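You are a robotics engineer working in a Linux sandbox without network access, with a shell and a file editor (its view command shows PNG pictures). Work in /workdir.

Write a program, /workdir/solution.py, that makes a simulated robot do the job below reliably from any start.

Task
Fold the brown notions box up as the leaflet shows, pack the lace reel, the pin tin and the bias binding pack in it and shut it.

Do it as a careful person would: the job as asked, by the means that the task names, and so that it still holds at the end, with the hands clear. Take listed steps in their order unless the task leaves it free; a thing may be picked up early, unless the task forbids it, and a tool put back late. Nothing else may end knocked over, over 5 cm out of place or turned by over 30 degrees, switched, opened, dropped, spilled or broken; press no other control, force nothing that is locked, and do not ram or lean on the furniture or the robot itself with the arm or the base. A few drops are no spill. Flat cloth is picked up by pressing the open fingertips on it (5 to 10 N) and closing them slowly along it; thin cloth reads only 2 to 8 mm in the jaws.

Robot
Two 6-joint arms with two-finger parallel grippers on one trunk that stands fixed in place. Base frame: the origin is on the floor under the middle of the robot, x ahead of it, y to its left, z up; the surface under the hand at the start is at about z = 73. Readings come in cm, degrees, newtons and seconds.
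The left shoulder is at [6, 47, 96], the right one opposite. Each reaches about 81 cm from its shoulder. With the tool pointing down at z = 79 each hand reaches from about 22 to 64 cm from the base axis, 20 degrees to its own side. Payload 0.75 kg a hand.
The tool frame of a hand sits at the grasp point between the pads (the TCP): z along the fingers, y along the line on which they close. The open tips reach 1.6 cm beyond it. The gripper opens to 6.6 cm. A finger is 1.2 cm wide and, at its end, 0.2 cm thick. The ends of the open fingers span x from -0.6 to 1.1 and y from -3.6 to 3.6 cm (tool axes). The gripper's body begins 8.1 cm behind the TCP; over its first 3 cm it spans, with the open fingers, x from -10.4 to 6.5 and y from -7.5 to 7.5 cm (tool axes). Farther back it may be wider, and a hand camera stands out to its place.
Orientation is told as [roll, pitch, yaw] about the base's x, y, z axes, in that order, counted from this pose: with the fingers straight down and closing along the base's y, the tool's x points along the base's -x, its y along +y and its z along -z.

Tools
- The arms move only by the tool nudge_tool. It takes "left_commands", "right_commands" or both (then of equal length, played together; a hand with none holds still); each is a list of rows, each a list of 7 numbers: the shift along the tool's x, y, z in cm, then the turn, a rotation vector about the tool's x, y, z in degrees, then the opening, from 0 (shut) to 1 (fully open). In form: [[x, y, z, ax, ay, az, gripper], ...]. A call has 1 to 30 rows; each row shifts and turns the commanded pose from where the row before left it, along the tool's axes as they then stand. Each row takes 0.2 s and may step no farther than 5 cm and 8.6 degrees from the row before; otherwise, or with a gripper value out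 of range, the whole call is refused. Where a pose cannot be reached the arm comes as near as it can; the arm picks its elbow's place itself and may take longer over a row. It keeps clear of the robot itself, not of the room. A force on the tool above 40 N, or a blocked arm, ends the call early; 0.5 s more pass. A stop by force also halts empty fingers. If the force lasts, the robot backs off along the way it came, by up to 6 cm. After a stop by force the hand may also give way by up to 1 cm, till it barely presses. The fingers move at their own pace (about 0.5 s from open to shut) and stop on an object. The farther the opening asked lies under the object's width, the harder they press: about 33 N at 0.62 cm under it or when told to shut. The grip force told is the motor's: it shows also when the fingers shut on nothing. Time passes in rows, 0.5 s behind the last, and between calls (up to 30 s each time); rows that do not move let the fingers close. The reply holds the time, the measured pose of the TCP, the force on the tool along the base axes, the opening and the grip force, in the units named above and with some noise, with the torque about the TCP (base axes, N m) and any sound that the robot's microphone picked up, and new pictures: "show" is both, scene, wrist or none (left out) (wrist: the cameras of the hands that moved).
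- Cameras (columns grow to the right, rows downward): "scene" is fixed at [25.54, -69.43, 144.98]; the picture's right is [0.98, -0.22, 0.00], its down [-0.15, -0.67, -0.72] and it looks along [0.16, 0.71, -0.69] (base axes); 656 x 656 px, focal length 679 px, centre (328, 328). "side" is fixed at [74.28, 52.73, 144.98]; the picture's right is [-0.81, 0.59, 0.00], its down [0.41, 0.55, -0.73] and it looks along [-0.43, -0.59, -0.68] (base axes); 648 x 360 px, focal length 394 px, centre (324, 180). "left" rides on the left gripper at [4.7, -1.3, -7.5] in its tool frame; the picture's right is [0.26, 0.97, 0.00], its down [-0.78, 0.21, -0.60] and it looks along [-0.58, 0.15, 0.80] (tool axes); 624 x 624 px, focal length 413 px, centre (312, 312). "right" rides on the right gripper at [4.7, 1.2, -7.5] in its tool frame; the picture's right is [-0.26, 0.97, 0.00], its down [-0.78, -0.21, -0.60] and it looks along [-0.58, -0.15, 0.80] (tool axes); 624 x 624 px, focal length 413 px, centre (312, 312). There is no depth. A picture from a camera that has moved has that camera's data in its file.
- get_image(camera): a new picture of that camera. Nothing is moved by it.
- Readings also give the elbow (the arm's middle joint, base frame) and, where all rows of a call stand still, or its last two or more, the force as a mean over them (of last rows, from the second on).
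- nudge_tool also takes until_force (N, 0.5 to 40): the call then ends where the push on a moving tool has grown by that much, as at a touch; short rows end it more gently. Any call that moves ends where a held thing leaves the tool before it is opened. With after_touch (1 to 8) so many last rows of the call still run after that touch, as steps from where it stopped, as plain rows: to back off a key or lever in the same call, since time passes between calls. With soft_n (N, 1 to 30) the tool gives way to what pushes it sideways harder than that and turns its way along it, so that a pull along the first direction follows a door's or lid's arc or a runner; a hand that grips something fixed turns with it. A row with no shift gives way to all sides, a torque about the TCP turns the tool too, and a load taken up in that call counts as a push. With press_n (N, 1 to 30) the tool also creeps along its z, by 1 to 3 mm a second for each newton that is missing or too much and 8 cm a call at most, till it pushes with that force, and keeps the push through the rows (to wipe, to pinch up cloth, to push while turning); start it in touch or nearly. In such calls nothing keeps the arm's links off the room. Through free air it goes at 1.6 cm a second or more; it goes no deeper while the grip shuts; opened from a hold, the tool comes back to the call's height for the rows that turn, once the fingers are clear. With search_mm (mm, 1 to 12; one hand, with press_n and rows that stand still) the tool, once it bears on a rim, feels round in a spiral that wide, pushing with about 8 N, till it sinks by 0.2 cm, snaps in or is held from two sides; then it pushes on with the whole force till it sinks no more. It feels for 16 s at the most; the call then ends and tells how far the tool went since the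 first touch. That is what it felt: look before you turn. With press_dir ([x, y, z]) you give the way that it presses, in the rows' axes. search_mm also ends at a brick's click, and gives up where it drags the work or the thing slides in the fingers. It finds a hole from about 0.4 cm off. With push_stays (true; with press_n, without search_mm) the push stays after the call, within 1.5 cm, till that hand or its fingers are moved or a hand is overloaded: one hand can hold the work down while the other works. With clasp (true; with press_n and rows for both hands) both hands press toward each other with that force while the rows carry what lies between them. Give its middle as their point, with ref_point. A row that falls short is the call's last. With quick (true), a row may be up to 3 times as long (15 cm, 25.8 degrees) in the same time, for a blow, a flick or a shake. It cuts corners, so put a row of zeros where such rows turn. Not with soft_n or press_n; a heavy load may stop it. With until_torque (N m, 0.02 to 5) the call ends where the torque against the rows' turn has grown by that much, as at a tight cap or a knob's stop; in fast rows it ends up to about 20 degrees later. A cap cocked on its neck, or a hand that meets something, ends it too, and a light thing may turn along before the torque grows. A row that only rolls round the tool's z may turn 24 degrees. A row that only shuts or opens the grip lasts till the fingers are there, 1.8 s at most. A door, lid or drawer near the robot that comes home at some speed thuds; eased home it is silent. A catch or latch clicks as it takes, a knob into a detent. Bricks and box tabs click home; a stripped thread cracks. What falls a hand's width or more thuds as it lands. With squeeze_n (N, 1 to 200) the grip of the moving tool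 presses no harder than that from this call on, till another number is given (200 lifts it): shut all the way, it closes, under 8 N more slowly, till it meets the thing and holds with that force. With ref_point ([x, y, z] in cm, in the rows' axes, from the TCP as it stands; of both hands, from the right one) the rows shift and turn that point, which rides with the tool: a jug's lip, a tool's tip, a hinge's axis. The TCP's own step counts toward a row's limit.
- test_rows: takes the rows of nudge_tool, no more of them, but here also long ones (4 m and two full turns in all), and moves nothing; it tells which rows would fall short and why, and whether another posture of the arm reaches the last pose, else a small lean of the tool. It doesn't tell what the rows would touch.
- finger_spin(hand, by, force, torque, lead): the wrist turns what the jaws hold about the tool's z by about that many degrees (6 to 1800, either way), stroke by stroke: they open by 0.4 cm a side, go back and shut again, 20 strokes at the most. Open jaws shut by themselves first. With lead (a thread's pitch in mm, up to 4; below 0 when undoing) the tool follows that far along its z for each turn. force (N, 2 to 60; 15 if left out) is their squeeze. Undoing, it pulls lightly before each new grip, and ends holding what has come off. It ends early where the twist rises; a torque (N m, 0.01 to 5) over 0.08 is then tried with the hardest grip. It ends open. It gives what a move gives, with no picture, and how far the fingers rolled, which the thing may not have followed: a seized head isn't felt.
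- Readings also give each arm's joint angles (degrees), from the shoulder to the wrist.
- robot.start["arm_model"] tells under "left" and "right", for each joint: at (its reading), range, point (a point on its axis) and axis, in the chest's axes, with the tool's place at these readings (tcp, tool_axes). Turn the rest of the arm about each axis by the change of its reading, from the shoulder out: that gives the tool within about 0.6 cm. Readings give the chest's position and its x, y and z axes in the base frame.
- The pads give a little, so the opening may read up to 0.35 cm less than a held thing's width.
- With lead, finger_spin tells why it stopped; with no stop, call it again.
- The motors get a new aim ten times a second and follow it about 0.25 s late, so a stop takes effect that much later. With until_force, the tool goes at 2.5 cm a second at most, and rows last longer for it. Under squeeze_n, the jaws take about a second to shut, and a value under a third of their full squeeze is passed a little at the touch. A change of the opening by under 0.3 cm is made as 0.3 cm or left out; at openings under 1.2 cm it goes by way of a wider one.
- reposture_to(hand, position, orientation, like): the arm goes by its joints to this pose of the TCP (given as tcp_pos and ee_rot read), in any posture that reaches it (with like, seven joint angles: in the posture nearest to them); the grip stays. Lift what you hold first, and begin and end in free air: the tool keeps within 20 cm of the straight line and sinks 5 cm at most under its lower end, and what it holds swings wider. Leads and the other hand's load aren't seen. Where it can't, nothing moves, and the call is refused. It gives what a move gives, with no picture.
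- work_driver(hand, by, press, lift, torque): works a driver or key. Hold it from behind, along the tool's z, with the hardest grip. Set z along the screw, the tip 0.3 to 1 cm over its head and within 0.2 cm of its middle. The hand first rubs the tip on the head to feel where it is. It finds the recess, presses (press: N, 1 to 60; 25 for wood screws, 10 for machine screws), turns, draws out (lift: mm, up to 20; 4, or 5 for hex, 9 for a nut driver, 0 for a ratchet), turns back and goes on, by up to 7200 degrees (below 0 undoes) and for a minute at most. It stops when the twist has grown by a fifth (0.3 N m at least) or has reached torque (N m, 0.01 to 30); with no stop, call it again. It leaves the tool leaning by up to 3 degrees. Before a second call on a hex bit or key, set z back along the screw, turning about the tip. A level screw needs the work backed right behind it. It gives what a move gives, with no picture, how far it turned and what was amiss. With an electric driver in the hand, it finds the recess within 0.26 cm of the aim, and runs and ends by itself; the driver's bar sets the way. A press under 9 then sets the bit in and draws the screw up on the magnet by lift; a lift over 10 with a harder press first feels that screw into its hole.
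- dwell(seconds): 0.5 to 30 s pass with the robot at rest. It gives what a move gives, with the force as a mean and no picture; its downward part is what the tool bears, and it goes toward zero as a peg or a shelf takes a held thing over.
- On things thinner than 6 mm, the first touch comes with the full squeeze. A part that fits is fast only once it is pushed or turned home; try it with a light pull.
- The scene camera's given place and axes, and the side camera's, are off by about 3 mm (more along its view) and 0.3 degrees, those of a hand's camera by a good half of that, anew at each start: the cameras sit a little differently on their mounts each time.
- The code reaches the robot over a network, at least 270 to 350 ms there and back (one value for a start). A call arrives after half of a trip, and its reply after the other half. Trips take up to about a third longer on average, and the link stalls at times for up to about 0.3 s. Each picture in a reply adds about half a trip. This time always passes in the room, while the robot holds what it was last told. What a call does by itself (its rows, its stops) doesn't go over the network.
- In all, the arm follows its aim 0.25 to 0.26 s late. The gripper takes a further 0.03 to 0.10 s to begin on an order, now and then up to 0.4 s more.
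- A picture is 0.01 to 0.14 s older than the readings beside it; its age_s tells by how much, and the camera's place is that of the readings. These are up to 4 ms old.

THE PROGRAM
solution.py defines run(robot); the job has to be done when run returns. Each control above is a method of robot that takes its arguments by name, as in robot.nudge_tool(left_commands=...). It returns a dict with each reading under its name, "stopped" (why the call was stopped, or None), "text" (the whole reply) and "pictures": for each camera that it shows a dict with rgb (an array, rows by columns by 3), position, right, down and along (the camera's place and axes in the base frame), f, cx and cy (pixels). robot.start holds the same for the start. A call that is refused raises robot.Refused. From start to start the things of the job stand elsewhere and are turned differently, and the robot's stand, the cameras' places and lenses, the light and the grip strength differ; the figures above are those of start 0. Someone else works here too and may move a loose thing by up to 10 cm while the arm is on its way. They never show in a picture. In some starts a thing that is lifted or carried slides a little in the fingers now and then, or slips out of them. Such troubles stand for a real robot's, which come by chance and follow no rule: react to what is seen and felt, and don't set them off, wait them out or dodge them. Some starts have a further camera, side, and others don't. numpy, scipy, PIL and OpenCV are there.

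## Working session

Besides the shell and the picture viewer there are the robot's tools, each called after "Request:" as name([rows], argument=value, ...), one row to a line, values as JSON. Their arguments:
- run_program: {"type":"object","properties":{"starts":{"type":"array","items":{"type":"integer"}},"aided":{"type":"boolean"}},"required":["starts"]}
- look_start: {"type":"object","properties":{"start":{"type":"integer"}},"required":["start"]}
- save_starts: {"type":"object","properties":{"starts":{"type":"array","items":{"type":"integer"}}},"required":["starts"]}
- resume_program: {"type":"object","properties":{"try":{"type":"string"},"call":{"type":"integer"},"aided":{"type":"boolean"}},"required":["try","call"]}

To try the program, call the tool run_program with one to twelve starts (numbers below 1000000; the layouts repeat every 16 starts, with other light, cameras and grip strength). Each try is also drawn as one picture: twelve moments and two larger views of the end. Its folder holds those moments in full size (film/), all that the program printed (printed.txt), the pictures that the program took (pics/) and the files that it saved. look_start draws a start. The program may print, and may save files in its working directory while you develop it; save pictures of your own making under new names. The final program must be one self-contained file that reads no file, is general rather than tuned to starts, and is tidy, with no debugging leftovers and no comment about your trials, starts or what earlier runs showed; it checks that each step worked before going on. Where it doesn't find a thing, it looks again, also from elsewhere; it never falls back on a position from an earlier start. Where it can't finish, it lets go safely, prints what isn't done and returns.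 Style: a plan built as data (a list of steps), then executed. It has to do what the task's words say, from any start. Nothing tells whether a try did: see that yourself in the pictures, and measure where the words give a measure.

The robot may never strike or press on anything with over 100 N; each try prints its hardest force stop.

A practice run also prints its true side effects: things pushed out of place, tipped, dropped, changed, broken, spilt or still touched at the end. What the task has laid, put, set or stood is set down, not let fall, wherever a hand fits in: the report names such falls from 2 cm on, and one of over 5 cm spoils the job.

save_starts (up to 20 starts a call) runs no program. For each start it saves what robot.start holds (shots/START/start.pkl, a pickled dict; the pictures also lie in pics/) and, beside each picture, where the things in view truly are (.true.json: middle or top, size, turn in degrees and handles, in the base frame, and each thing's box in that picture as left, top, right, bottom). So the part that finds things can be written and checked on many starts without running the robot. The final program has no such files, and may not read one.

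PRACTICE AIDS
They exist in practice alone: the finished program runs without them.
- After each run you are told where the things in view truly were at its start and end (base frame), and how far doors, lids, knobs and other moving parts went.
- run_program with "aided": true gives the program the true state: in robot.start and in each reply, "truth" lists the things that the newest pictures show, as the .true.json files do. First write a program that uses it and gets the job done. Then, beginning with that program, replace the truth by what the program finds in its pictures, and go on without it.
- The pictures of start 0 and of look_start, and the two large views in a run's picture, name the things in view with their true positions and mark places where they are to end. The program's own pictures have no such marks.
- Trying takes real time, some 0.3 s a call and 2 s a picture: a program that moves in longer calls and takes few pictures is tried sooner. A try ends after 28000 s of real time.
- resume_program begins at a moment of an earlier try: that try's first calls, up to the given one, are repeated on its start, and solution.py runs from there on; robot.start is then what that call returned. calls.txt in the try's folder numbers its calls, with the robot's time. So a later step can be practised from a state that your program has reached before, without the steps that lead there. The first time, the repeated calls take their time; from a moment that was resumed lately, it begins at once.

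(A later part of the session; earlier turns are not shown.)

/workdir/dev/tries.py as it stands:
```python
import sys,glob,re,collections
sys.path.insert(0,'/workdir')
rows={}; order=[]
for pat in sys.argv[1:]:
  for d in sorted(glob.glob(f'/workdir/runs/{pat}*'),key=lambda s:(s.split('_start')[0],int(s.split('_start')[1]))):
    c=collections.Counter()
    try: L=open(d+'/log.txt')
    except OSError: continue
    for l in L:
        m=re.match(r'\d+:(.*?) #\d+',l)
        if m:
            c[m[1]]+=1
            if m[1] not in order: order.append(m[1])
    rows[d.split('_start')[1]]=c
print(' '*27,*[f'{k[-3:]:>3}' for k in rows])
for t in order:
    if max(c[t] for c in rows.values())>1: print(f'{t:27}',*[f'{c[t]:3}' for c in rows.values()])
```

Request:
run_program(starts=[7,9,14,15,26,22,32,43], aided=true)

```text
start 7: the program ran to its end; ended at 1165 s after 521 calls; force stops 0; side effects: none; picture: runs/121_start7/film.png
truly, at the start (base frame, cm): brown notions box middle [41.9, -4.5, 73.1], turned -12.0 degrees; lace reel middle [34.7, 40.8, 73.9], turned -155.0 degrees; brown notions box inside top [41.9, -4.3, 73.3], turned -12.0 degrees; pin tin middle [58.4, -31.6, 73.9], turned -61.0 degrees; bias binding pack middle [51.3, 33.9, 73.8], turned -93.0 degrees; brown notions box left front ear middle [29.0, -11.4, 73.1], turned to -0.0 degrees (shut 90.0, open 0.0); brown notions box left side middle [31.1, -2.1, 73.1], turned to -0.0 degrees (shut 90.0, open 0.0); brown notions box front wall middle [39.9, -13.6, 73.1], turned to -0.0 degrees (shut 90.0, open 0.0); brown notions box wall top middle [39.3, -16.3, 73.1], turned to -0.0 degrees (shut 90.0, open 0.0); brown notions box inner wall middle [38.7, -18.9, 73.1],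 turned to 0.0 degrees (shut 90.0, open 0.0); brown notions box left back ear middle [33.1, 6.9, 73.1], turned to 0.0 degrees (shut 90.0, open 0.0); brown notions box lid flap middle [47.6, 21.4, 73.1], turned to 0.0 degrees (shut 90.0, open 0.0); brown notions box back wall middle [43.9, 4.6, 73.1], turned to -0.0 degrees (shut 90.0, open 0.0); brown notions box left lid wing middle [36.1, 15.7, 73.1], turned to 0.0 degrees (shut 90.0, open 0.0); brown notions box right front ear middle [50.6, -16.2, 73.1], turned to -0.0 degrees (shut 90.0, open 0.0); brown notions box right side middle [52.7, -6.9, 73.1], turned to 0.0 degrees (shut 90.0, open 0.0)
truly, at the end (base frame, cm): brown notions box middle [38.1, 0.2, 73.1], turned 0.0 degrees; lace reel middle [34.8, -2.6, 74.2], turned 127.0 degrees; brown notions box inside top [38.1, 0.3, 73.3], turned 0.0 degrees; pin tin middle [41.2, -1.6, 74.2], turned 13.0 degrees; bias binding pack middle [38.4, 3.4, 74.1], turned 0.0 degrees; button bowl middle [49.0, -57.0, 87.4], turned 0.0 degrees; button middle [47.2, -58.3, 85.0], turned 150.0 degrees; brown notions box wall top middle [38.1, -6.4, 78.0], turned to 90.2 degrees (shut 90.0, open 0.0); brown notions box left back ear middle [32.1, 6.7, 75.6], turned to 89.4 degrees (shut 90.0, open 0.0); brown notions box front wall middle [38.1, -6.8, 75.6], turned to 89.4 degrees (shut 90.0, open 0.0); button middle [49.7, -59.1, 85.0], turned -160.0 degrees; brown notions box back wall middle [38.1, 7.2, 75.6], turned to 87.4 degrees (shut 90.0, open 0.0); brown notions box inner wall middle [38.1, -6.1, 75.6], turned to 89.0 degrees (shut 90.0, open 0.0); brown notions box lid flap middle [38.1, -5.6, 75.8], turned to 86.4 degrees (shut 90.0, open 0.0); brown notions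 box right front ear middle [43.8, -6.4, 75.6], turned to 89.6 degrees (shut 90.0, open 0.0); brown notions box right back ear middle [44.0, 6.8, 75.6], turned to 89.4 degrees (shut 90.0, open 0.0)
truly, parts that move: brown notions box left front ear turns from 90 (shut) to 0 (open) degrees: -0 at the start, -16.7 to 152.1 on the way, 89.6 at the end; brown notions box left side turns from 90 (shut) to 0 (open) degrees: -0 at the start, -0 to 145.2 on the way, 89.5 at the end; brown notions box front wall turns from 90 (shut) to 0 (open) degrees: -0 at the start, -0 to 90.6 on the way, 89.4 at the end; brown notions box wall top turns from 90 (shut) to 0 (open) degrees: -0 at the start, -0 to 90.2 on the way, 90.2 at the end; brown notions box inner wall turns from 90 (shut) to 0 (open) degrees: 0 at the start, 0 to 110.7 on the way, 89 at the end; brown notions box left back ear turns from 90 (shut) to 0 (open) degrees: 0 at the start, -16.8 to 155.4 on the way, 89.4 at the end; brown notions box lid flap turns from 90 (shut) to 0 (open) degrees: 0 at the start, 0 to 116.7 on the way, 86.4 at the end; brown notions box back wall turns from 90 (shut) to 0 (open) degrees: -0 at the start, -2.1 to 90.7 on the way, 87.4 at the end
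The box is folded, packed and shut.

start 9: the program ran to its end; ended at 1083 s after 513 calls; force stops 0; side effects: none; picture: runs/121_start9/film.png
truly, at the start (base frame, cm): brown notions box middle [44.6, -11.6, 73.1], turned 3.0 degrees; lace reel middle [44.2, 34.4, 73.9], turned -4.0 degrees; brown notions box inside top [44.6, -11.4, 73.3], turned 3.0 degrees; pin tin middle [34.6, -34.6, 73.9], turned 95.0 degrees; bias binding pack middle [32.8, 25.2, 73.8], turned -43.0 degrees; brown notions box left front ear middle [34.0, -21.6, 73.1], turned to -0.0 degrees (shut 90.0, open 0.0); brown notions box left side middle [33.5, -12.1, 73.1], turned to 0.0 degrees (shut 90.0, open 0.0); brown notions box front wall middle [45.0, -20.9, 73.1], turned to -0.0 degrees (shut 90.0, open 0.0); brown notions box wall top middle [45.1, -23.6, 73.1], turned to -0.0 degrees (shut 90.0, open 0.0); brown notions box inner wall middle [45.3, -26.3, 73.1], turned to 0.0 degrees (shut 90.0, open 0.0); brown notions box lid flap middle [43.4, 14.9, 73.1], turned to 0.0 degrees (shut 90.0, open 0.0); brown notions box left back ear middle [33.1, -2.8, 73.1], turned to 0.0 degrees (shut 90.0, open 0.0); brown notions box back wall middle [44.2, -2.3, 73.1], turned to -0.0 degrees (shut 90.0, open 0.0); brown notions box left lid wing middle [33.8, 6.4, 73.1], turned to 0.0 degrees (shut 90.0, open 0.0); brown notions box lid middle [43.8, 6.5, 73.1], turned to -0.0 degrees (shut 90.0, open 0.0); brown notions box right front ear middle [56.1, -20.6, 73.1], turned to -0.0 degrees (shut 90.0, open 0.0)
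truly, at the end (base frame, cm): brown notions box middle [38.0, -0.2, 73.1], turned 0.0 degrees; lace reel middle [34.4, -2.8, 74.2], turned -76.0 degrees; brown notions box inside top [38.0, 0.0, 73.3], turned 0.0 degrees; pin tin middle [41.0, -2.1, 74.2], turned 162.0 degrees; bias binding pack middle [38.3, 3.1, 74.1], turned 0.0 degrees; folded red blouse middle [46.8, 51.5, 75.7], turned -89.0 degrees; brown notions box wall top middle [38.0, -6.8, 78.0], turned to 88.7 degrees (shut 90.0, open 0.0); folded red blouse middle [47.5, 50.7, 73.9], turned -91.0 degrees; brown notions box left back ear middle [32.1, 6.5, 75.6], turned to 89.4 degrees (shut 90.0, open 0.0); brown notions box left front ear middle [32.2, -6.7, 75.6], turned to 89.6 degrees (shut 90.0, open 0.0); brown notions box back wall middle [38.1, 6.8, 75.6], turned to 87.4 degrees (shut 90.0, open 0.0); brown notions box front wall middle [38.0, -7.1, 75.6], turned to 89.4 degrees (shut 90.0, open 0.0); brown notions box inner wall middle [38.0, -6.4, 75.6], turned to 90.4 degrees (shut 90.0, open 0.0); brown notions box lid flap middle [38.0, -5.9, 75.9], turned to 86.6 degrees (shut 90.0, open 0.0); brown notions box right back ear middle [44.0, 6.4, 75.6], turned to 89.4 degrees (shut 90.0, open 0.0); brown notions box right front ear middle [43.7, -6.8, 75.6], turned to 89.6 degrees (shut 90.0, open 0.0)
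truly, parts that move: brown notions box left front ear turns from 90 (shut) to 0 (open) degrees: -0 at the start, -16 to 151.9 on the way, 89.6 at the end; brown notions box left side turns from 90 (shut) to 0 (open) degrees: 0 at the start, 0 to 145 on the way, 89.7 at the end; brown notions box front wall turns from 90 (shut) to 0 (open) degrees: -0 at the start, -0.1 to 90.6 on the way, 89.4 at the end; brown notions box wall top turns from 90 (shut) to 0 (open) degrees: -0 at the start, -0 to 90.2 on the way, 88.7 at the end; brown notions box inner wall turns from 90 (shut) to 0 (open) degrees: 0 at the start, -0.1 to 109.9 on the way, 90.4 at the end; brown notions box lid flap turns from 90 (shut) to 0 (open) degrees: 0 at the start, 0 to 112.5 on the way, 86.6 at the end; brown notions box left back ear turns from 90 (shut) to 0 (open) degrees: 0 at the start, -16.1 to 157.9 on the way, 89.4 at the end; brown notions box back wall turns from 90 (shut) to 0 (open) degrees: -0 at the start, -1.6 to 91 on the way, 87.4 at the end
The box is folded, packed and shut.

start 14: the program ran to its end; ended at 1078 s after 505 calls; force stops 0; side effects: none; picture: runs/121_start14/film.png
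truly, at the start (base frame, cm): brown notions box middle [46.8, -1.4, 73.1], turned -6.0 degrees; lace reel middle [54.5, 43.9, 73.9], turned 6.0 degrees; brown notions box inside top [46.8, -1.2, 73.3], turned -6.0 degrees; pin tin middle [34.8, -24.7, 73.9], turned 80.0 degrees; bias binding pack middle [45.1, 33.7, 73.8], turned -154.0 degrees; brown notions box left front ear middle [34.8, -9.6, 73.1], turned to -0.0 degrees (shut 90.0, open 0.0); brown notions box lid flap middle [49.8, 24.9, 73.1], turned to 0.0 degrees (shut 90.0, open 0.0); brown notions box left side middle [35.8, -0.1, 73.1], turned to 0.0 degrees (shut 90.0, open 0.0); brown notions box left lid wing middle [38.9, 18.1, 73.1], turned to 0.0 degrees (shut 90.0, open 0.0); brown notions box lid middle [48.8, 16.7, 73.1], turned to -0.0 degrees (shut 90.0, open 0.0); brown notions box front wall middle [45.8, -10.6, 73.1], turned to -0.0 degrees (shut 90.0, open 0.0); brown notions box left back ear middle [36.9, 9.1, 73.1], turned to 0.0 degrees (shut 90.0, open 0.0); brown notions box wall top middle [45.5, -13.4, 73.1], turned to -0.0 degrees (shut 90.0, open 0.0); brown notions box inner wall middle [45.2, -16.0, 73.1], turned to 0.0 degrees (shut 90.0, open 0.0); brown notions box right lid wing middle [58.8, 15.8, 73.1], turned to 0.0 degrees (shut 90.0, open 0.0); folded red blouse middle [46.8, 61.5, 75.7], turned -89.0 degrees
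truly, at the end (base frame, cm): brown notions box middle [38.2, 0.0, 73.1], turned 1.0 degrees; lace reel middle [34.5, -2.4, 74.2], turned -82.0 degrees; pin tin middle [41.2, -1.7, 74.2], turned 127.0 degrees; bias binding pack middle [38.4, 3.3, 74.1], turned -180.0 degrees; button bowl middle [49.0, -57.0, 87.4], turned 0.0 degrees; brown notions box wall top middle [38.3, -6.6, 78.0], turned to 89.8 degrees (shut 90.0, open 0.0); brown notions box left back ear middle [32.2, 6.5, 75.6], turned to 89.9 degrees (shut 90.0, open 0.0); brown notions box back wall middle [38.1, 6.9, 75.6], turned to 89.6 degrees (shut 90.0, open 0.0); brown notions box front wall middle [38.3, -7.0, 75.6], turned to 89.4 degrees (shut 90.0, open 0.0); brown notions box inner wall middle [38.3, -6.2, 75.6], turned to 89.4 degrees (shut 90.0, open 0.0); brown notions box lid flap middle [38.3, -5.9, 75.6], turned to 87.9 degrees (shut 90.0, open 0.0); brown notions box right back ear middle [44.1, 6.6, 75.6], turned to 89.6 degrees (shut 90.0, open 0.0); brown notions box right front ear middle [44.0, -6.6, 75.6], turned to 89.6 degrees (shut 90.0, open 0.0); folded red blouse middle [46.8, 61.5, 75.7], turned -89.0 degrees; brown notions box lid middle [38.2, 0.5, 77.7], turned to 92.2 degrees (shut 90.0, open 0.0); brown notions box left lid wing middle [30.1, 0.2, 75.9], turned to 92.7 degrees (shut 90.0, open 0.0)
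truly, parts that move: brown notions box left front ear turns from 90 (shut) to 0 (open) degrees: -0 at the start, -16.1 to 151.7 on the way, 89.6 at the end; brown notions box lid flap turns from 90 (shut) to 0 (open) degrees: 0 at the start, 0 to 117.4 on the way, 87.9 at the end; brown notions box left side turns from 90 (shut) to 0 (open) degrees: 0 at the start, 0 to 144.9 on the way, 89.4 at the end; brown notions box left lid wing turns from 90 (shut) to 0 (open) degrees: 0 at the start, 0 to 163.6 on the way, 92.7 at the end; brown notions box lid turns from 90 (shut) to 0 (open) degrees: -0 at the start, -0.6 to 92.2 on the way, 92.2 at the end; brown notions box front wall turns from 90 (shut) to 0 (open) degrees: -0 at the start, -0.1 to 90.5 on the way, 89.4 at the end; brown notions box left back ear turns from 90 (shut) to 0 (open) degrees: 0 at the start, -16.2 to 158.7 on the way, 89.9 at the end; brown notions box wall top turns from 90 (shut) to 0 (open) degrees: -0 at the start, -0 to 90.8 on the way, 89.8 at the end
The box is folded, packed and shut.

start 15: the program ran to its end; ended at 1121 s after 520 calls; force stops 0; side effects: none; picture: runs/121_start15/film.png
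truly, at the start (base frame, cm): brown notions box middle [41.5, -2.1, 73.1], turned -1.0 degrees; lace reel middle [56.0, 22.7, 73.9], turned -34.0 degrees; brown notions box inside top [41.5, -1.9, 73.3], turned -1.0 degrees; pin tin middle [41.2, -33.4, 73.9], turned -49.0 degrees; bias binding pack middle [62.0, 33.4, 73.8], turned 59.0 degrees; brown notions box lid middle [41.8, 16.0, 73.1], turned to -0.0 degrees (shut 90.0, open 0.0); brown notions box left lid wing middle [31.8, 16.5, 73.1], turned to 0.0 degrees (shut 90.0, open 0.0); brown notions box back wall middle [41.7, 7.2, 73.1], turned to -0.0 degrees (shut 90.0, open 0.0); brown notions box lid flap middle [42.0, 24.4, 73.1], turned to 0.0 degrees (shut 90.0, open 0.0); brown notions box left back ear middle [30.6, 7.4, 73.1], turned to 0.0 degrees (shut 90.0, open 0.0); brown notions box left front ear middle [30.3, -11.4, 73.1], turned to -0.0 degrees (shut 90.0, open 0.0); brown notions box right lid wing middle [51.8, 16.2, 73.1], turned to 0.0 degrees (shut 90.0, open 0.0); brown notions box wall top middle [41.3, -14.2, 73.1], turned to -0.0 degrees (shut 90.0, open 0.0); brown notions box front wall middle [41.4, -11.4, 73.1], turned to -0.0 degrees (shut 90.0, open 0.0); brown notions box inner wall middle [41.3, -16.9, 73.1], turned to 0.0 degrees (shut 90.0, open 0.0); brown notions box left side middle [30.5, -1.9, 73.1], turned to 0.0 degrees (shut 90.0, open 0.0)
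truly, at the end (base frame, cm): brown notions box middle [38.2, 0.6, 73.1], turned 1.0 degrees; lace reel middle [34.7, -1.9, 74.2], turned -101.0 degrees; brown notions box inside top [38.2, 0.8, 73.3], turned 1.0 degrees; pin tin middle [41.5, -1.1, 74.2], turned 20.0 degrees; bias binding pack middle [38.3, 4.0, 74.1], turned 0.0 degrees; folded red blouse middle [46.8, 51.5, 75.7], turned -89.0 degrees; brown notions box wall top middle [38.3, -6.0, 77.9], turned to 90.9 degrees (shut 90.0, open 0.0); folded red blouse middle [47.5, 50.7, 73.9], turned -91.0 degrees; brown notions box left back ear middle [32.1, 7.1, 75.6], turned to 89.4 degrees (shut 90.0, open 0.0); brown notions box back wall middle [38.0, 7.6, 75.6], turned to 87.4 degrees (shut 90.0, open 0.0); brown notions box front wall middle [38.3, -6.3, 75.6], turned to 89.4 degrees (shut 90.0, open 0.0); brown notions box inner wall middle [38.3, -5.6, 75.6], turned to 88.2 degrees (shut 90.0, open 0.0); brown notions box lid flap middle [38.3, -5.1, 75.8], turned to 86.3 degrees (shut 90.0, open 0.0); brown notions box right back ear middle [44.0, 7.3, 75.6], turned to 89.4 degrees (shut 90.0, open 0.0); brown notions box lid middle [38.2, 1.3, 77.9], turned to 93.3 degrees (shut 90.0, open 0.0); brown notions box left lid wing middle [30.0, 0.9, 76.1], turned to 91.6 degrees (shut 90.0, open 0.0)
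truly, parts that move: brown notions box lid turns from 90 (shut) to 0 (open) degrees: -0 at the start, -0.6 to 93.3 on the way, 93.3 at the end; brown notions box left lid wing turns from 90 (shut) to 0 (open) degrees: 0 at the start, 0 to 161 on the way, 91.6 at the end; brown notions box back wall turns from 90 (shut) to 0 (open) degrees: -0 at the start, -1.3 to 90.6 on the way, 87.4 at the end; brown notions box lid flap turns from 90 (shut) to 0 (open) degrees: 0 at the start, 0 to 118.1 on the way, 86.3 at the end; brown notions box left back ear turns from 90 (shut) to 0 (open) degrees: 0 at the start, -17.4 to 156.4 on the way, 89.4 at the end; brown notions box left front ear turns from 90 (shut) to 0 (open) degrees: -0 at the start, -17.3 to 151.9 on the way, 89.6 at the end; brown notions box right lid wing turns from 90 (shut) to 0 (open) degrees: 0 at the start, 0 to 162.9 on the way, 92.1 at the end; brown notions box wall top turns from 90 (shut) to 0 (open) degrees: -0 at the start, -0 to 93.4 on the way, 90.9 at the end
The box is folded, packed and shut.

start 26: the program ran to its end; ended at 987 s after 480 calls; force stops 0; side effects: none; picture: runs/121_start26/film.png
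truly, at the start (base frame, cm): brown notions box middle [46.2, 9.1, 73.1], turned 4.0 degrees; lace reel middle [58.4, 43.7, 73.9], turned 37.0 degrees; brown notions box inside top [46.2, 9.3, 73.3], turned 4.0 degrees; pin tin middle [54.8, -32.7, 73.9], turned -133.0 degrees; bias binding pack middle [39.4, 44.2, 73.8], turned -132.0 degrees; brown notions box left front ear middle [35.9, -1.2, 73.1], turned to -0.0 degrees (shut 90.0, open 0.0); brown notions box left lid wing middle [35.0, 26.8, 73.1], turned to 0.0 degrees (shut 90.0, open 0.0); brown notions box lid middle [45.0, 27.2, 73.1], turned to -0.0 degrees (shut 90.0, open 0.0); brown notions box left side middle [35.2, 8.3, 73.1], turned to 0.0 degrees (shut 90.0, open 0.0); brown notions box lid flap middle [44.4, 35.5, 73.1], turned to 0.0 degrees (shut 90.0, open 0.0); brown notions box wall top middle [47.1, -3.0, 73.1], turned to -0.0 degrees (shut 90.0, open 0.0); brown notions box front wall middle [46.9, -0.2, 73.1], turned to -0.0 degrees (shut 90.0, open 0.0); brown notions box inner wall middle [47.3, -5.6, 73.1], turned to 0.0 degrees (shut 90.0, open 0.0); brown notions box left back ear middle [34.6, 17.6, 73.1], turned to 0.0 degrees (shut 90.0, open 0.0); brown notions box back wall middle [45.6, 18.4, 73.1], turned to -0.0 degrees (shut 90.0, open 0.0); brown notions box right lid wing middle [54.9, 28.2, 73.1], turned to 0.0 degrees (shut 90.0, open 0.0)
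truly, at the end (base frame, cm): brown notions box middle [38.4, -9.0, 73.1], turned -12.0 degrees; lace reel middle [58.4, 43.7, 73.9], turned 37.0 degrees; brown notions box inside top [38.5, -8.8, 73.3], turned -12.0 degrees; pin tin middle [54.8, -32.7, 73.9], turned -133.0 degrees; bias binding pack middle [39.4, 44.2, 73.8], turned -132.0 degrees; brown notions box lid flap middle [43.4, 14.4, 82.9], turned to 1.2 degrees (shut 90.0, open 0.0); brown notions box wall top middle [37.0, -15.4, 78.0], turned to 88.2 degrees (shut 90.0, open 0.0); brown notions box front wall middle [37.0, -15.7, 75.6], turned to 89.4 degrees (shut 90.0, open 0.0); brown notions box inner wall middle [37.1, -15.0, 75.6], turned to 90.9 degrees (shut 90.0, open 0.0); brown notions box left lid wing middle [33.5, 8.5, 80.5], turned to 82.3 degrees (shut 90.0, open 0.0); brown notions box right front ear middle [42.7, -16.6, 75.6], turned to 89.6 degrees (shut 90.0, open 0.0); button bowl middle [49.0, -57.0, 87.4], turned 0.0 degrees; brown notions box left side middle [29.9, -7.1, 75.6], turned to 89.3 degrees (shut 90.0, open 0.0); brown notions box lid middle [41.9, 7.3, 78.8], turned to -1.1 degrees (shut 90.0, open 0.0); brown notions box right side middle [46.9, -10.8, 75.6], turned to 89.3 degrees (shut 90.0, open 0.0); brown notions box right lid wing middle [49.7, 5.0, 80.5], turned to 94.5 degrees (shut 90.0, open 0.0)
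truly, parts that move: brown notions box left front ear turns from 90 (shut) to 0 (open) degrees: -0 at the start, -16.5 to 90 on the way, 89.6 at the end; brown notions box left lid wing turns from 90 (shut) to 0 (open) degrees: 0 at the start, 0 to 148.9 on the way, 82.3 at the end; brown notions box lid turns from 90 (shut) to 0 (open) degrees: -0 at the start, -1.2 to 13.1 on the way, -1.1 at the end; brown notions box left side turns from 90 (shut) to 0 (open) degrees: 0 at the start, 0 to 145 on the way, 89.3 at the end; brown notions box lid flap turns from 90 (shut) to 0 (open) degrees: 0 at the start, 0 to 4.4 on the way, 1.2 at the end; brown notions box wall top turns from 90 (shut) to 0 (open) degrees: -0 at the start, -0 to 93.1 on the way, 88.2 at the end; brown notions box front wall turns from 90 (shut) to 0 (open) degrees: -0 at the start, -0 to 90.5 on the way, 89.4 at the end; brown notions box inner wall turns from 90 (shut) to 0 (open) degrees: 0 at the start, -0.2 to 109.2 on the way, 90.9 at the end
Not done: crease the near wing; crease the flap; stand the box ready for packing; pack the

start 22: the program ran to its end; ended at 1271 s after 598 calls; force stops 1, the hardest at 40 N; side effects: none; picture: runs/121_start22/film.png
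truly, at the start (base frame, cm): brown notions box middle [43.5, -15.4, 73.1], turned 163.0 degrees; lace reel middle [55.2, 22.4, 73.9], turned -66.0 degrees; brown notions box inside top [43.5, -15.5, 73.3], turned 163.0 degrees; pin tin middle [37.2, -50.7, 73.9], turned 96.0 degrees; bias binding pack middle [44.5, 16.5, 73.8], turned 170.0 degrees; brown notions box left lid wing middle [47.9, -35.9, 73.1], turned to 0.0 degrees (shut 90.0, open 0.0); brown notions box lid middle [38.4, -32.7, 73.1], turned to -0.0 degrees (shut 90.0, open 0.0); brown notions box left back ear middle [51.5, -27.4, 73.1], turned to 0.0 degrees (shut 90.0, open 0.0); brown notions box back wall middle [40.9, -24.3, 73.1], turned to -0.0 degrees (shut 90.0, open 0.0); brown notions box lid flap middle [36.0, -40.7, 73.1], turned to 0.0 degrees (shut 90.0, open 0.0); brown notions box right lid wing middle [28.7, -30.2, 73.1], turned to 0.0 degrees (shut 90.0, open 0.0); brown notions box left side middle [54.1, -18.5, 73.1], turned to 0.0 degrees (shut 90.0, open 0.0); brown notions box right back ear middle [30.3, -21.1, 73.1], turned to 0.0 degrees (shut 90.0, open 0.0); brown notions box right side middle [32.9, -12.2, 73.1], turned to 0.0 degrees (shut 90.0, open 0.0); box leaflet middle [72.1, -17.6, 86.3], turned -104.0 degrees; brown notions box front wall middle [46.2, -6.4, 73.1], turned to -0.0 degrees (shut 90.0, open 0.0)
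truly, at the end (base frame, cm): brown notions box middle [38.2, 1.0, 73.1], turned -179.0 degrees; lace reel middle [41.4, 2.9, 74.2], turned -129.0 degrees; pin tin middle [34.6, 3.2, 74.2], turned -167.0 degrees; bias binding pack middle [38.8, -2.3, 74.1], turned -179.0 degrees; folded red blouse middle [47.8, 40.2, 75.7], turned -86.0 degrees; folded red blouse middle [48.5, 39.5, 73.9], turned -88.0 degrees; brown notions box wall top middle [38.0, 7.6, 77.9], turned to 91.5 degrees (shut 90.0, open 0.0); brown notions box front wall middle [38.0, 7.9, 75.6], turned to 89.4 degrees (shut 90.0, open 0.0); brown notions box right back ear middle [32.4, -5.8, 75.6], turned to 89.4 degrees (shut 90.0, open 0.0); brown notions box inner wall middle [38.1, 7.2, 75.6], turned to 87.7 degrees (shut 90.0, open 0.0); brown notions box lid flap middle [38.1, 6.7, 76.0], turned to 87.1 degrees (shut 90.0, open 0.0); brown notions box back wall middle [38.4, -6.0, 75.6], turned to 87.3 degrees (shut 90.0, open 0.0); brown notions box left front ear middle [43.8, 7.7, 75.6], turned to 89.6 degrees (shut 90.0, open 0.0); brown notions box left back ear middle [44.3, -5.5, 75.6], turned to 89.4 degrees (shut 90.0, open 0.0); brown notions box lid middle [38.2, 0.3, 78.0], turned to 92.4 degrees (shut 90.0, open 0.0); brown notions box right lid wing middle [30.2, 0.4, 76.2], turned to 96.8 degrees (shut 90.0, open 0.0)
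truly, parts that move: brown notions box left lid wing turns from 90 (shut) to 0 (open) degrees: 0 at the start, 0 to 163.1 on the way, 87.7 at the end; brown notions box lid turns from 90 (shut) to 0 (open) degrees: -0 at the start, -0.9 to 92.4 on the way, 92.4 at the end; brown notions box left back ear turns from 90 (shut) to 0 (open) degrees: 0 at the start, -13 to 152.7 on the way, 89.4 at the end; brown notions box back wall turns from 90 (shut) to 0 (open) degrees: -0 at the start, -3.1 to 90.7 on the way, 87.3 at the end; brown notions box lid flap turns from 90 (shut) to 0 (open) degrees: 0 at the start, 0 to 118.1 on the way, 87.1 at the end; brown notions box right lid wing turns from 90 (shut) to 0 (open) degrees: 0 at the start, 0 to 172 on the way, 96.8 at the end; brown notions box left side turns from 90 (shut) to 0 (open) degrees: 0 at the start, 0 to 143.7 on the way, 89.4 at the end; brown notions box right back ear turns from 90 (shut) to 0 (open) degrees: 0 at the start, -17.4 to 155.5 on the way, 89.4 at the end
The box is folded, packed and shut.

start 32: the program ran to its end; ended at 1422 s after 659 calls; force stops 0; side effects: none; picture: runs/121_start32/film.png
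truly, at the start (base frame, cm): brown notions box middle [44.3, -9.5, 73.1], turned -12.0 degrees; lace reel middle [39.6, 27.9, 73.9], turned -58.0 degrees; brown notions box inside top [44.3, -9.4, 73.3], turned -12.0 degrees; pin tin middle [42.2, -35.8, 73.9], turned -175.0 degrees; bias binding pack middle [36.0, 19.7, 73.8], turned -165.0 degrees; brown notions box front wall middle [42.4, -18.7, 73.1], turned to -0.0 degrees (shut 90.0, open 0.0); brown notions box wall top middle [41.8, -21.3, 73.1], turned to -0.0 degrees (shut 90.0, open 0.0); brown notions box left front ear middle [31.5, -16.6, 73.1], turned to -0.0 degrees (shut 90.0, open 0.0); brown notions box inner wall middle [41.3, -24.0, 73.1], turned to 0.0 degrees (shut 90.0, open 0.0); brown notions box left side middle [33.4, -7.3, 73.1], turned to 0.0 degrees (shut 90.0, open 0.0); brown notions box left lid wing middle [38.2, 10.5, 73.1], turned to 0.0 degrees (shut 90.0, open 0.0); brown notions box right front ear middle [53.2, -21.1, 73.1], turned to -0.0 degrees (shut 90.0, open 0.0); brown notions box back wall middle [46.2, -0.4, 73.1], turned to -0.0 degrees (shut 90.0, open 0.0); brown notions box left back ear middle [35.3, 1.8, 73.1], turned to 0.0 degrees (shut 90.0, open 0.0); brown notions box right side middle [55.1, -11.8, 73.1], turned to 0.0 degrees (shut 90.0, open 0.0); brown notions box lid middle [48.0, 8.2, 73.1], turned to -0.0 degrees (shut 90.0, open 0.0)
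truly, at the end (base frame, cm): brown notions box middle [38.6, 0.0, 73.1], turned 1.0 degrees; lace reel middle [35.1, -2.3, 74.2], turned -130.0 degrees; brown notions box inside top [38.6, 0.2, 73.3], turned 1.0 degrees; pin tin middle [41.8, -1.7, 74.2], turned -103.0 degrees; bias binding pack middle [38.6, 3.7, 74.1], turned -179.0 degrees; folded red blouse middle [46.8, 51.5, 75.7], turned -89.0 degrees; brown notions box wall top middle [38.7, -6.6, 77.9], turned to 91.9 degrees (shut 90.0, open 0.0); folded red blouse middle [47.5, 50.7, 73.9], turned -91.0 degrees; brown notions box left front ear middle [33.0, -6.7, 75.6], turned to 89.6 degrees (shut 90.0, open 0.0); brown notions box left back ear middle [32.6, 6.5, 75.6], turned to 89.4 degrees (shut 90.0, open 0.0); brown notions box back wall middle [38.5, 7.0, 75.6], turned to 87.4 degrees (shut 90.0, open 0.0); brown notions box front wall middle [38.7, -6.9, 75.6], turned to 89.4 degrees (shut 90.0, open 0.0); brown notions box inner wall middle [38.7, -6.2, 75.6], turned to 87.2 degrees (shut 90.0, open 0.0); brown notions box lid flap middle [38.7, -5.8, 75.8], turned to 86.3 degrees (shut 90.0, open 0.0); brown notions box right front ear middle [44.5, -6.5, 75.6], turned to 89.6 degrees (shut 90.0, open 0.0); brown notions box right back ear middle [44.5, 6.7, 75.6], turned to 89.4 degrees (shut 90.0, open 0.0)
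truly, parts that move: brown notions box front wall turns from 90 (shut) to 0 (open) degrees: -0 at the start, -0 to 90.5 on the way, 89.4 at the end; brown notions box wall top turns from 90 (shut) to 0 (open) degrees: -0 at the start, -0 to 95.9 on the way, 91.9 at the end; brown notions box left front ear turns from 90 (shut) to 0 (open) degrees: -0 at the start, -16.2 to 151.8 on the way, 89.6 at the end; brown notions box inner wall turns from 90 (shut) to 0 (open) degrees: 0 at the start, -0.1 to 109.2 on the way, 87.2 at the end; brown notions box left side turns from 90 (shut) to 0 (open) degrees: 0 at the start, 0 to 144.9 on the way, 89.5 at the end; brown notions box left lid wing turns from 90 (shut) to 0 (open) degrees: 0 at the start, 0 to 164.8 on the way, 93.5 at the end; brown notions box right front ear turns from 90 (shut) to 0 (open) degrees: -0 at the start, -11.7 to 150.8 on the way, 89.6 at the end; brown notions box back wall turns from 90 (shut) to 0 (open) degrees: -0 at the start, -1.4 to 90.7 on the way, 87.4 at the end
The box is folded, packed and shut.

start 43: the program ran to its end; ended at 1233 s after 553 calls; force stops 0; side effects: none; picture: runs/121_start43/film.png
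truly, at the start (base frame, cm): brown notions box middle [41.5, 4.6, 73.1], turned -34.0 degrees; lace reel middle [48.5, 40.4, 73.9], turned -113.0 degrees; brown notions box inside top [41.6, 4.7, 73.3], turned -34.0 degrees; pin tin middle [56.6, -18.8, 73.9], turned -37.0 degrees; bias binding pack middle [62.7, 37.3, 73.8], turned -102.0 degrees; brown notions box left lid wing middle [43.5, 25.5, 73.1], turned to 0.0 degrees (shut 90.0, open 0.0); brown notions box lid flap middle [56.3, 26.6, 73.1], turned to 0.0 degrees (shut 90.0, open 0.0); brown notions box left back ear middle [37.5, 18.5, 73.1], turned to 0.0 degrees (shut 90.0, open 0.0); brown notions box left front ear middle [27.1, 2.9, 73.1], turned to -0.0 degrees (shut 90.0, open 0.0); brown notions box lid middle [51.7, 19.6, 73.1], turned to -0.0 degrees (shut 90.0, open 0.0); brown notions box wall top middle [34.8, -5.4, 73.1], turned to -0.0 degrees (shut 90.0, open 0.0); brown notions box front wall middle [36.3, -3.1, 73.1], turned to -0.0 degrees (shut 90.0, open 0.0); brown notions box inner wall middle [33.3, -7.7, 73.1], turned to 0.0 degrees (shut 90.0, open 0.0); brown notions box left side middle [32.3, 10.8, 73.1], turned to 0.0 degrees (shut 90.0, open 0.0); brown notions box back wall middle [46.7, 12.3, 73.1], turned to -0.0 degrees (shut 90.0, open 0.0); brown notions box right front ear middle [45.4, -9.5, 73.1], turned to -0.0 degrees (shut 90.0, open 0.0)
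truly, at the end (base frame, cm): brown notions box middle [38.9, -0.6, 73.1], turned 0.0 degrees; lace reel middle [35.5, -3.4, 74.2], turned 166.0 degrees; brown notions box inside top [38.9, -0.5, 73.3], turned 0.0 degrees; pin tin middle [41.8, -2.6, 74.2], turned 23.0 degrees; bias binding pack middle [38.9, 2.2, 74.1], turned 176.0 degrees; button bowl middle [49.0, -57.0, 87.4], turned 0.0 degrees; brown notions box wall top middle [38.9, -7.2, 77.9], turned to 93.2 degrees (shut 90.0, open 0.0); brown notions box left front ear middle [33.2, -7.2, 75.6], turned to 89.6 degrees (shut 90.0, open 0.0); brown notions box front wall middle [38.9, -7.6, 75.6], turned to 89.4 degrees (shut 90.0, open 0.0); brown notions box left back ear middle [33.0, 6.0, 75.6], turned to 89.4 degrees (shut 90.0, open 0.0); brown notions box inner wall middle [38.9, -6.8, 75.5], turned to 85.9 degrees (shut 90.0, open 0.0); brown notions box lid flap middle [38.9, -6.4, 75.6], turned to 85.4 degrees (shut 90.0, open 0.0); brown notions box back wall middle [38.9, 6.4, 75.6], turned to 87.5 degrees (shut 90.0, open 0.0); brown notions box right front ear middle [44.6, -7.2, 75.6], turned to 89.6 degrees (shut 90.0, open 0.0); brown notions box right back ear middle [44.9, 6.0, 75.6], turned to 89.4 degrees (shut 90.0, open 0.0); brown notions box left side middle [30.3, -0.6, 75.6], turned to 89.7 degrees (shut 90.0, open 0.0)
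truly, parts that move: brown notions box left lid wing turns from 90 (shut) to 0 (open) degrees: 0 at the start, 0 to 156.9 on the way, 88.6 at the end; brown notions box lid flap turns from 90 (shut) to 0 (open) degrees: 0 at the start, -0.9 to 118.8 on the way, 85.4 at the end; brown notions box left back ear turns from 90 (shut) to 0 (open) degrees: 0 at the start, -16.3 to 155.1 on the way, 89.4 at the end; brown notions box left front ear turns from 90 (shut) to 0 (open) degrees: -0 at the start, -16.1 to 151.7 on the way, 89.6 at the end; brown notions box lid turns from 90 (shut) to 0 (open) degrees: -0 at the start, -0.8 to 94.3 on the way, 94.3 at the end; brown notions box wall top turns from 90 (shut) to 0 (open) degrees: -0 at the start, -0 to 93.2 on the way, 93.2 at the end; brown notions box front wall turns from 90 (shut) to 0 (open) degrees: -0 at the start, -0 to 90.6 on the way, 89.4 at the end; brown notions box inner wall turns from 90 (shut) to 0 (open) degrees: 0 at the start, -0.1 to 107.2 on the way, 85.9 at the end
The box is folded, packed and shut.
```

```bash
cd /workdir; python3 dev/tries.py 121; cat runs/121_start26/log.txt | cut -c1-200
```

```text
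                              7   9  14  15  22  26  32  43
get the bias binding pack     1   3   0   0   1   0   3   1
lay the blank ready           2   2   2   2   2   3   2   2
fold the near side up         4   4   4   4   4   4   5   4
fold the far side up          4   4   4   4   5   4   5   4
lift the inner wall           3   2   2   2   2   3   2   2
crease the wall top           2   2   2   2   2   2   2   2
roll the inner wall over      1   1   1   1   4   3   5   1
crease the far wing           3   2   2   2   2   2   2   2
crease the near wing          2   2   2   2   3   7   3   2
pack the lace reel            1   1   2   2   1   0   1   1
pack the pin tin              2   1   1   1   1   0   1   1
shut the lid                  1   1   1   1   1   0   1   3
0:find the blank #42 t=72 [46.3  8.8  4. ] [ 0.1 -0.3  0. ]
42:find the goods #56 t=95 [46.3  8.8  4. ] [ 0.1 -0.3  0. ]
56:lay the blank ready #72 t=123 [ 40.7 -11.   -1.7] [ 0.1 -0.2  0.3]
72:lay the blank ready #86 t=146 [ 39.  -13.9   0.1] [ 0.2 -0.2  0.1]
86:lay the blank ready #99 t=166 [ 38.5 -14.2   0.3] [ 0.2 -0.2  0.3]
99:fold the near side up #121 t=202 [ 38.8 -14.3   0.7] [ 0.1 -0.2 -0.3] LS=21/19
121:fold the near side up #132 t=223 [ 38.9 -14.3   1.1] [ 0.1 -0.3  0.1] LS=32/31
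132:fold the near side up #139 t=239 [ 39.3 -14.3   1.3] [ 0.2 -0.2  0.3] LS=67/68
139:fold the near side up #147 t=255 [ 39.5 -14.3   1.7] [ 0.2 -0.2 -0.3] LS=80/80 LF=-5/-5 LB=-5/-5
147:fold the far side up #164 t=286 [ 38.8 -14.4   0.5] [ 0.1 -0.2  0.5] RS=16/14
164:fold the far side up #175 t=306 [ 38.4 -14.5  -0.5] [ 0.2 -0.3  0.5] RS=25/25
175:fold the far side up #182 t=323 [ 37.9 -14.7  -1.8] [ 0.2 -0.2  0.2] RS=64/64
182:fold the far side up #190 t=340 [ 37.1 -14.8  -3.3] [ 0.2 -0.3 -0.3] RS=78/78
190:fold the near front ear in #197 t=363 [ 36.8 -14.8  -3.8] [ 0.1 -0.2  0.2] LF=81/80
197:fold the far front ear in #203 t=381 [ 36.9 -14.8  -3.4] [ 0.1 -0.2  0.6] RF=80/79
203:fold the near back ear in #210 t=404 [ 36.8 -14.9  -3.9] [ 0.2 -0.3  0.1] LB=82/83
210:fold the far back ear in #237 t=455 [ 39.8 -13.7   1.5] [ 0.1 -0.2 -0.5] RB=82/82
237:lift the inner wall #270 t=509 [ 38.7 -14.3   0.6] [ 0.2 -0.2 -0.4]
270:lift the inner wall #287 t=538 [ 38.7 -14.3   0.6] [ 0.2 -0.2 -0.4] IW=14/11
287:lift the inner wall #298 t=559 [ 38.7 -14.4   0.7] [ 0.1 -0.3 -0.3] IW=23/20
298:fold the front wall up #306 t=579 [ 38.9 -14.3   0.6] [ 0.2 -0.2 -0.4] LS=82/77! FW=40/38 IW=29/31
306:crease the wall top #313 t=597 [ 38.9 -14.3   1. ] [ 0.1 -0.2  0. ] LS=82/77! FW=41/33! WT=12/48! IW=50/23!
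313:crease the wall top #322 t=619 [ 38.8 -14.4   1.1] [ 0.1 -0.2  0.1] LS=82/77! FW=43/29! WT=4/48! IW=45/22!
   #330 stopped in row 10 (right hand): the arm was blocked (hand on something outside); the commanded pose is now the
322:roll the inner wall over #330 t=640 [ 38.8 -14.4   1. ] [ 0.1 -0.2 -0. ] LS=88/87 RS=83/85 LB=81/86! RB=81/85! FW=44/29! WT=4/48! IW=44/22!
roll the inner wall over: stopped in row 10 (right hand): the arm was blocked (hand on something outside); the commanded pose is now the measured one
334:roll the inner wall over #349 t=686 [ 38.9 -14.4   1. ] [ 0.1 -0.1 -0. ] LS=85/88! RS=86/87 LB=81/85! RB=81/84! FW=48/35! WT=35/48! IW=55/31!
roll the inner wall over: the inner wall does not close
352:roll the inner wall over #366 t=726 [ 38.9 -13.7   0.5] [0.1 0.6 0.5] LS=89/88 LF=89/86 RF=89/83! LB=81/85! FW=90/49! WT=70/54! IW=110/46!
   #375 heard: click, click
366:lock the tabs #378 t=751 [38.4 -6.8 -0.2] [ 0.3 -0.6 -1.2] WT=87/72! IW=92/108!
378:press the tabs home #391 t=774 [38.  -6.4  0.5] [-0.1 -0.2 -0.5] WT=90/83! IW=89/96!
391:set the far back ear squar #402 t=793 [38.3 -6.5  0.6] [ 0.1 -0.2 -0.4] LS=93 RS=90/89 RB=88/87
402:set the near back ear squa #407 t=803 [38.2 -6.5  0.1] [ 0.1 -0.1  0.1] LB=91/89 FW=87/89
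407:fold the back wall up #422 t=842 [38.2 -6.7 -0.8] [ 0.  -0.3 -0.8] BW=34/34
422:crease the far wing #429 t=862 [38.3 -6.7 -0. ] [ 0.2 -0.4 -0. ] RW=58
429:crease the far wing #443 t=894 [38.2 -6.7 -0.1] [ 0.1 -0.4 -0.1] RW=90
443:crease the near wing #451 t=920 [ 39.1  -9.4 -14.9] [ 0.1 -0.3  0.1] BW=28/29 LW=59
451:crease the near wing #464 t=954 [ 38.3  -9.  -11.2] [ 0.1 -0.3 -0.2] LS=89/89 LW=83
464:crease the near wing #465 t=956 [ 38.3  -9.  -11.2] 
crease the near wing: the work is out of the left hand's reach
466:crease the near wing #467 t=960 [ 38.3  -9.  -11.2] 
crease the near wing: the work is out of the left hand's reach
468:crease the near wing #469 t=963 [ 38.3  -9.  -11.2] 
crease the near wing: the work is out of the left hand's reach
470:crease the near wing #471 t=967 [ 38.3  -9.  -11.2] 
crease the near wing: the work is out of the left hand's reach
472:crease the near wing #473 t=971 [ 38.3  -9.  -11.2] 
crease the near wing: the work is out of the left hand's reach
Not done: crease the near wing; crease the flap; stand the box ready for packing; pack the lace reel; pack the pin tin; pack the bias binding pack; shut the lid
```

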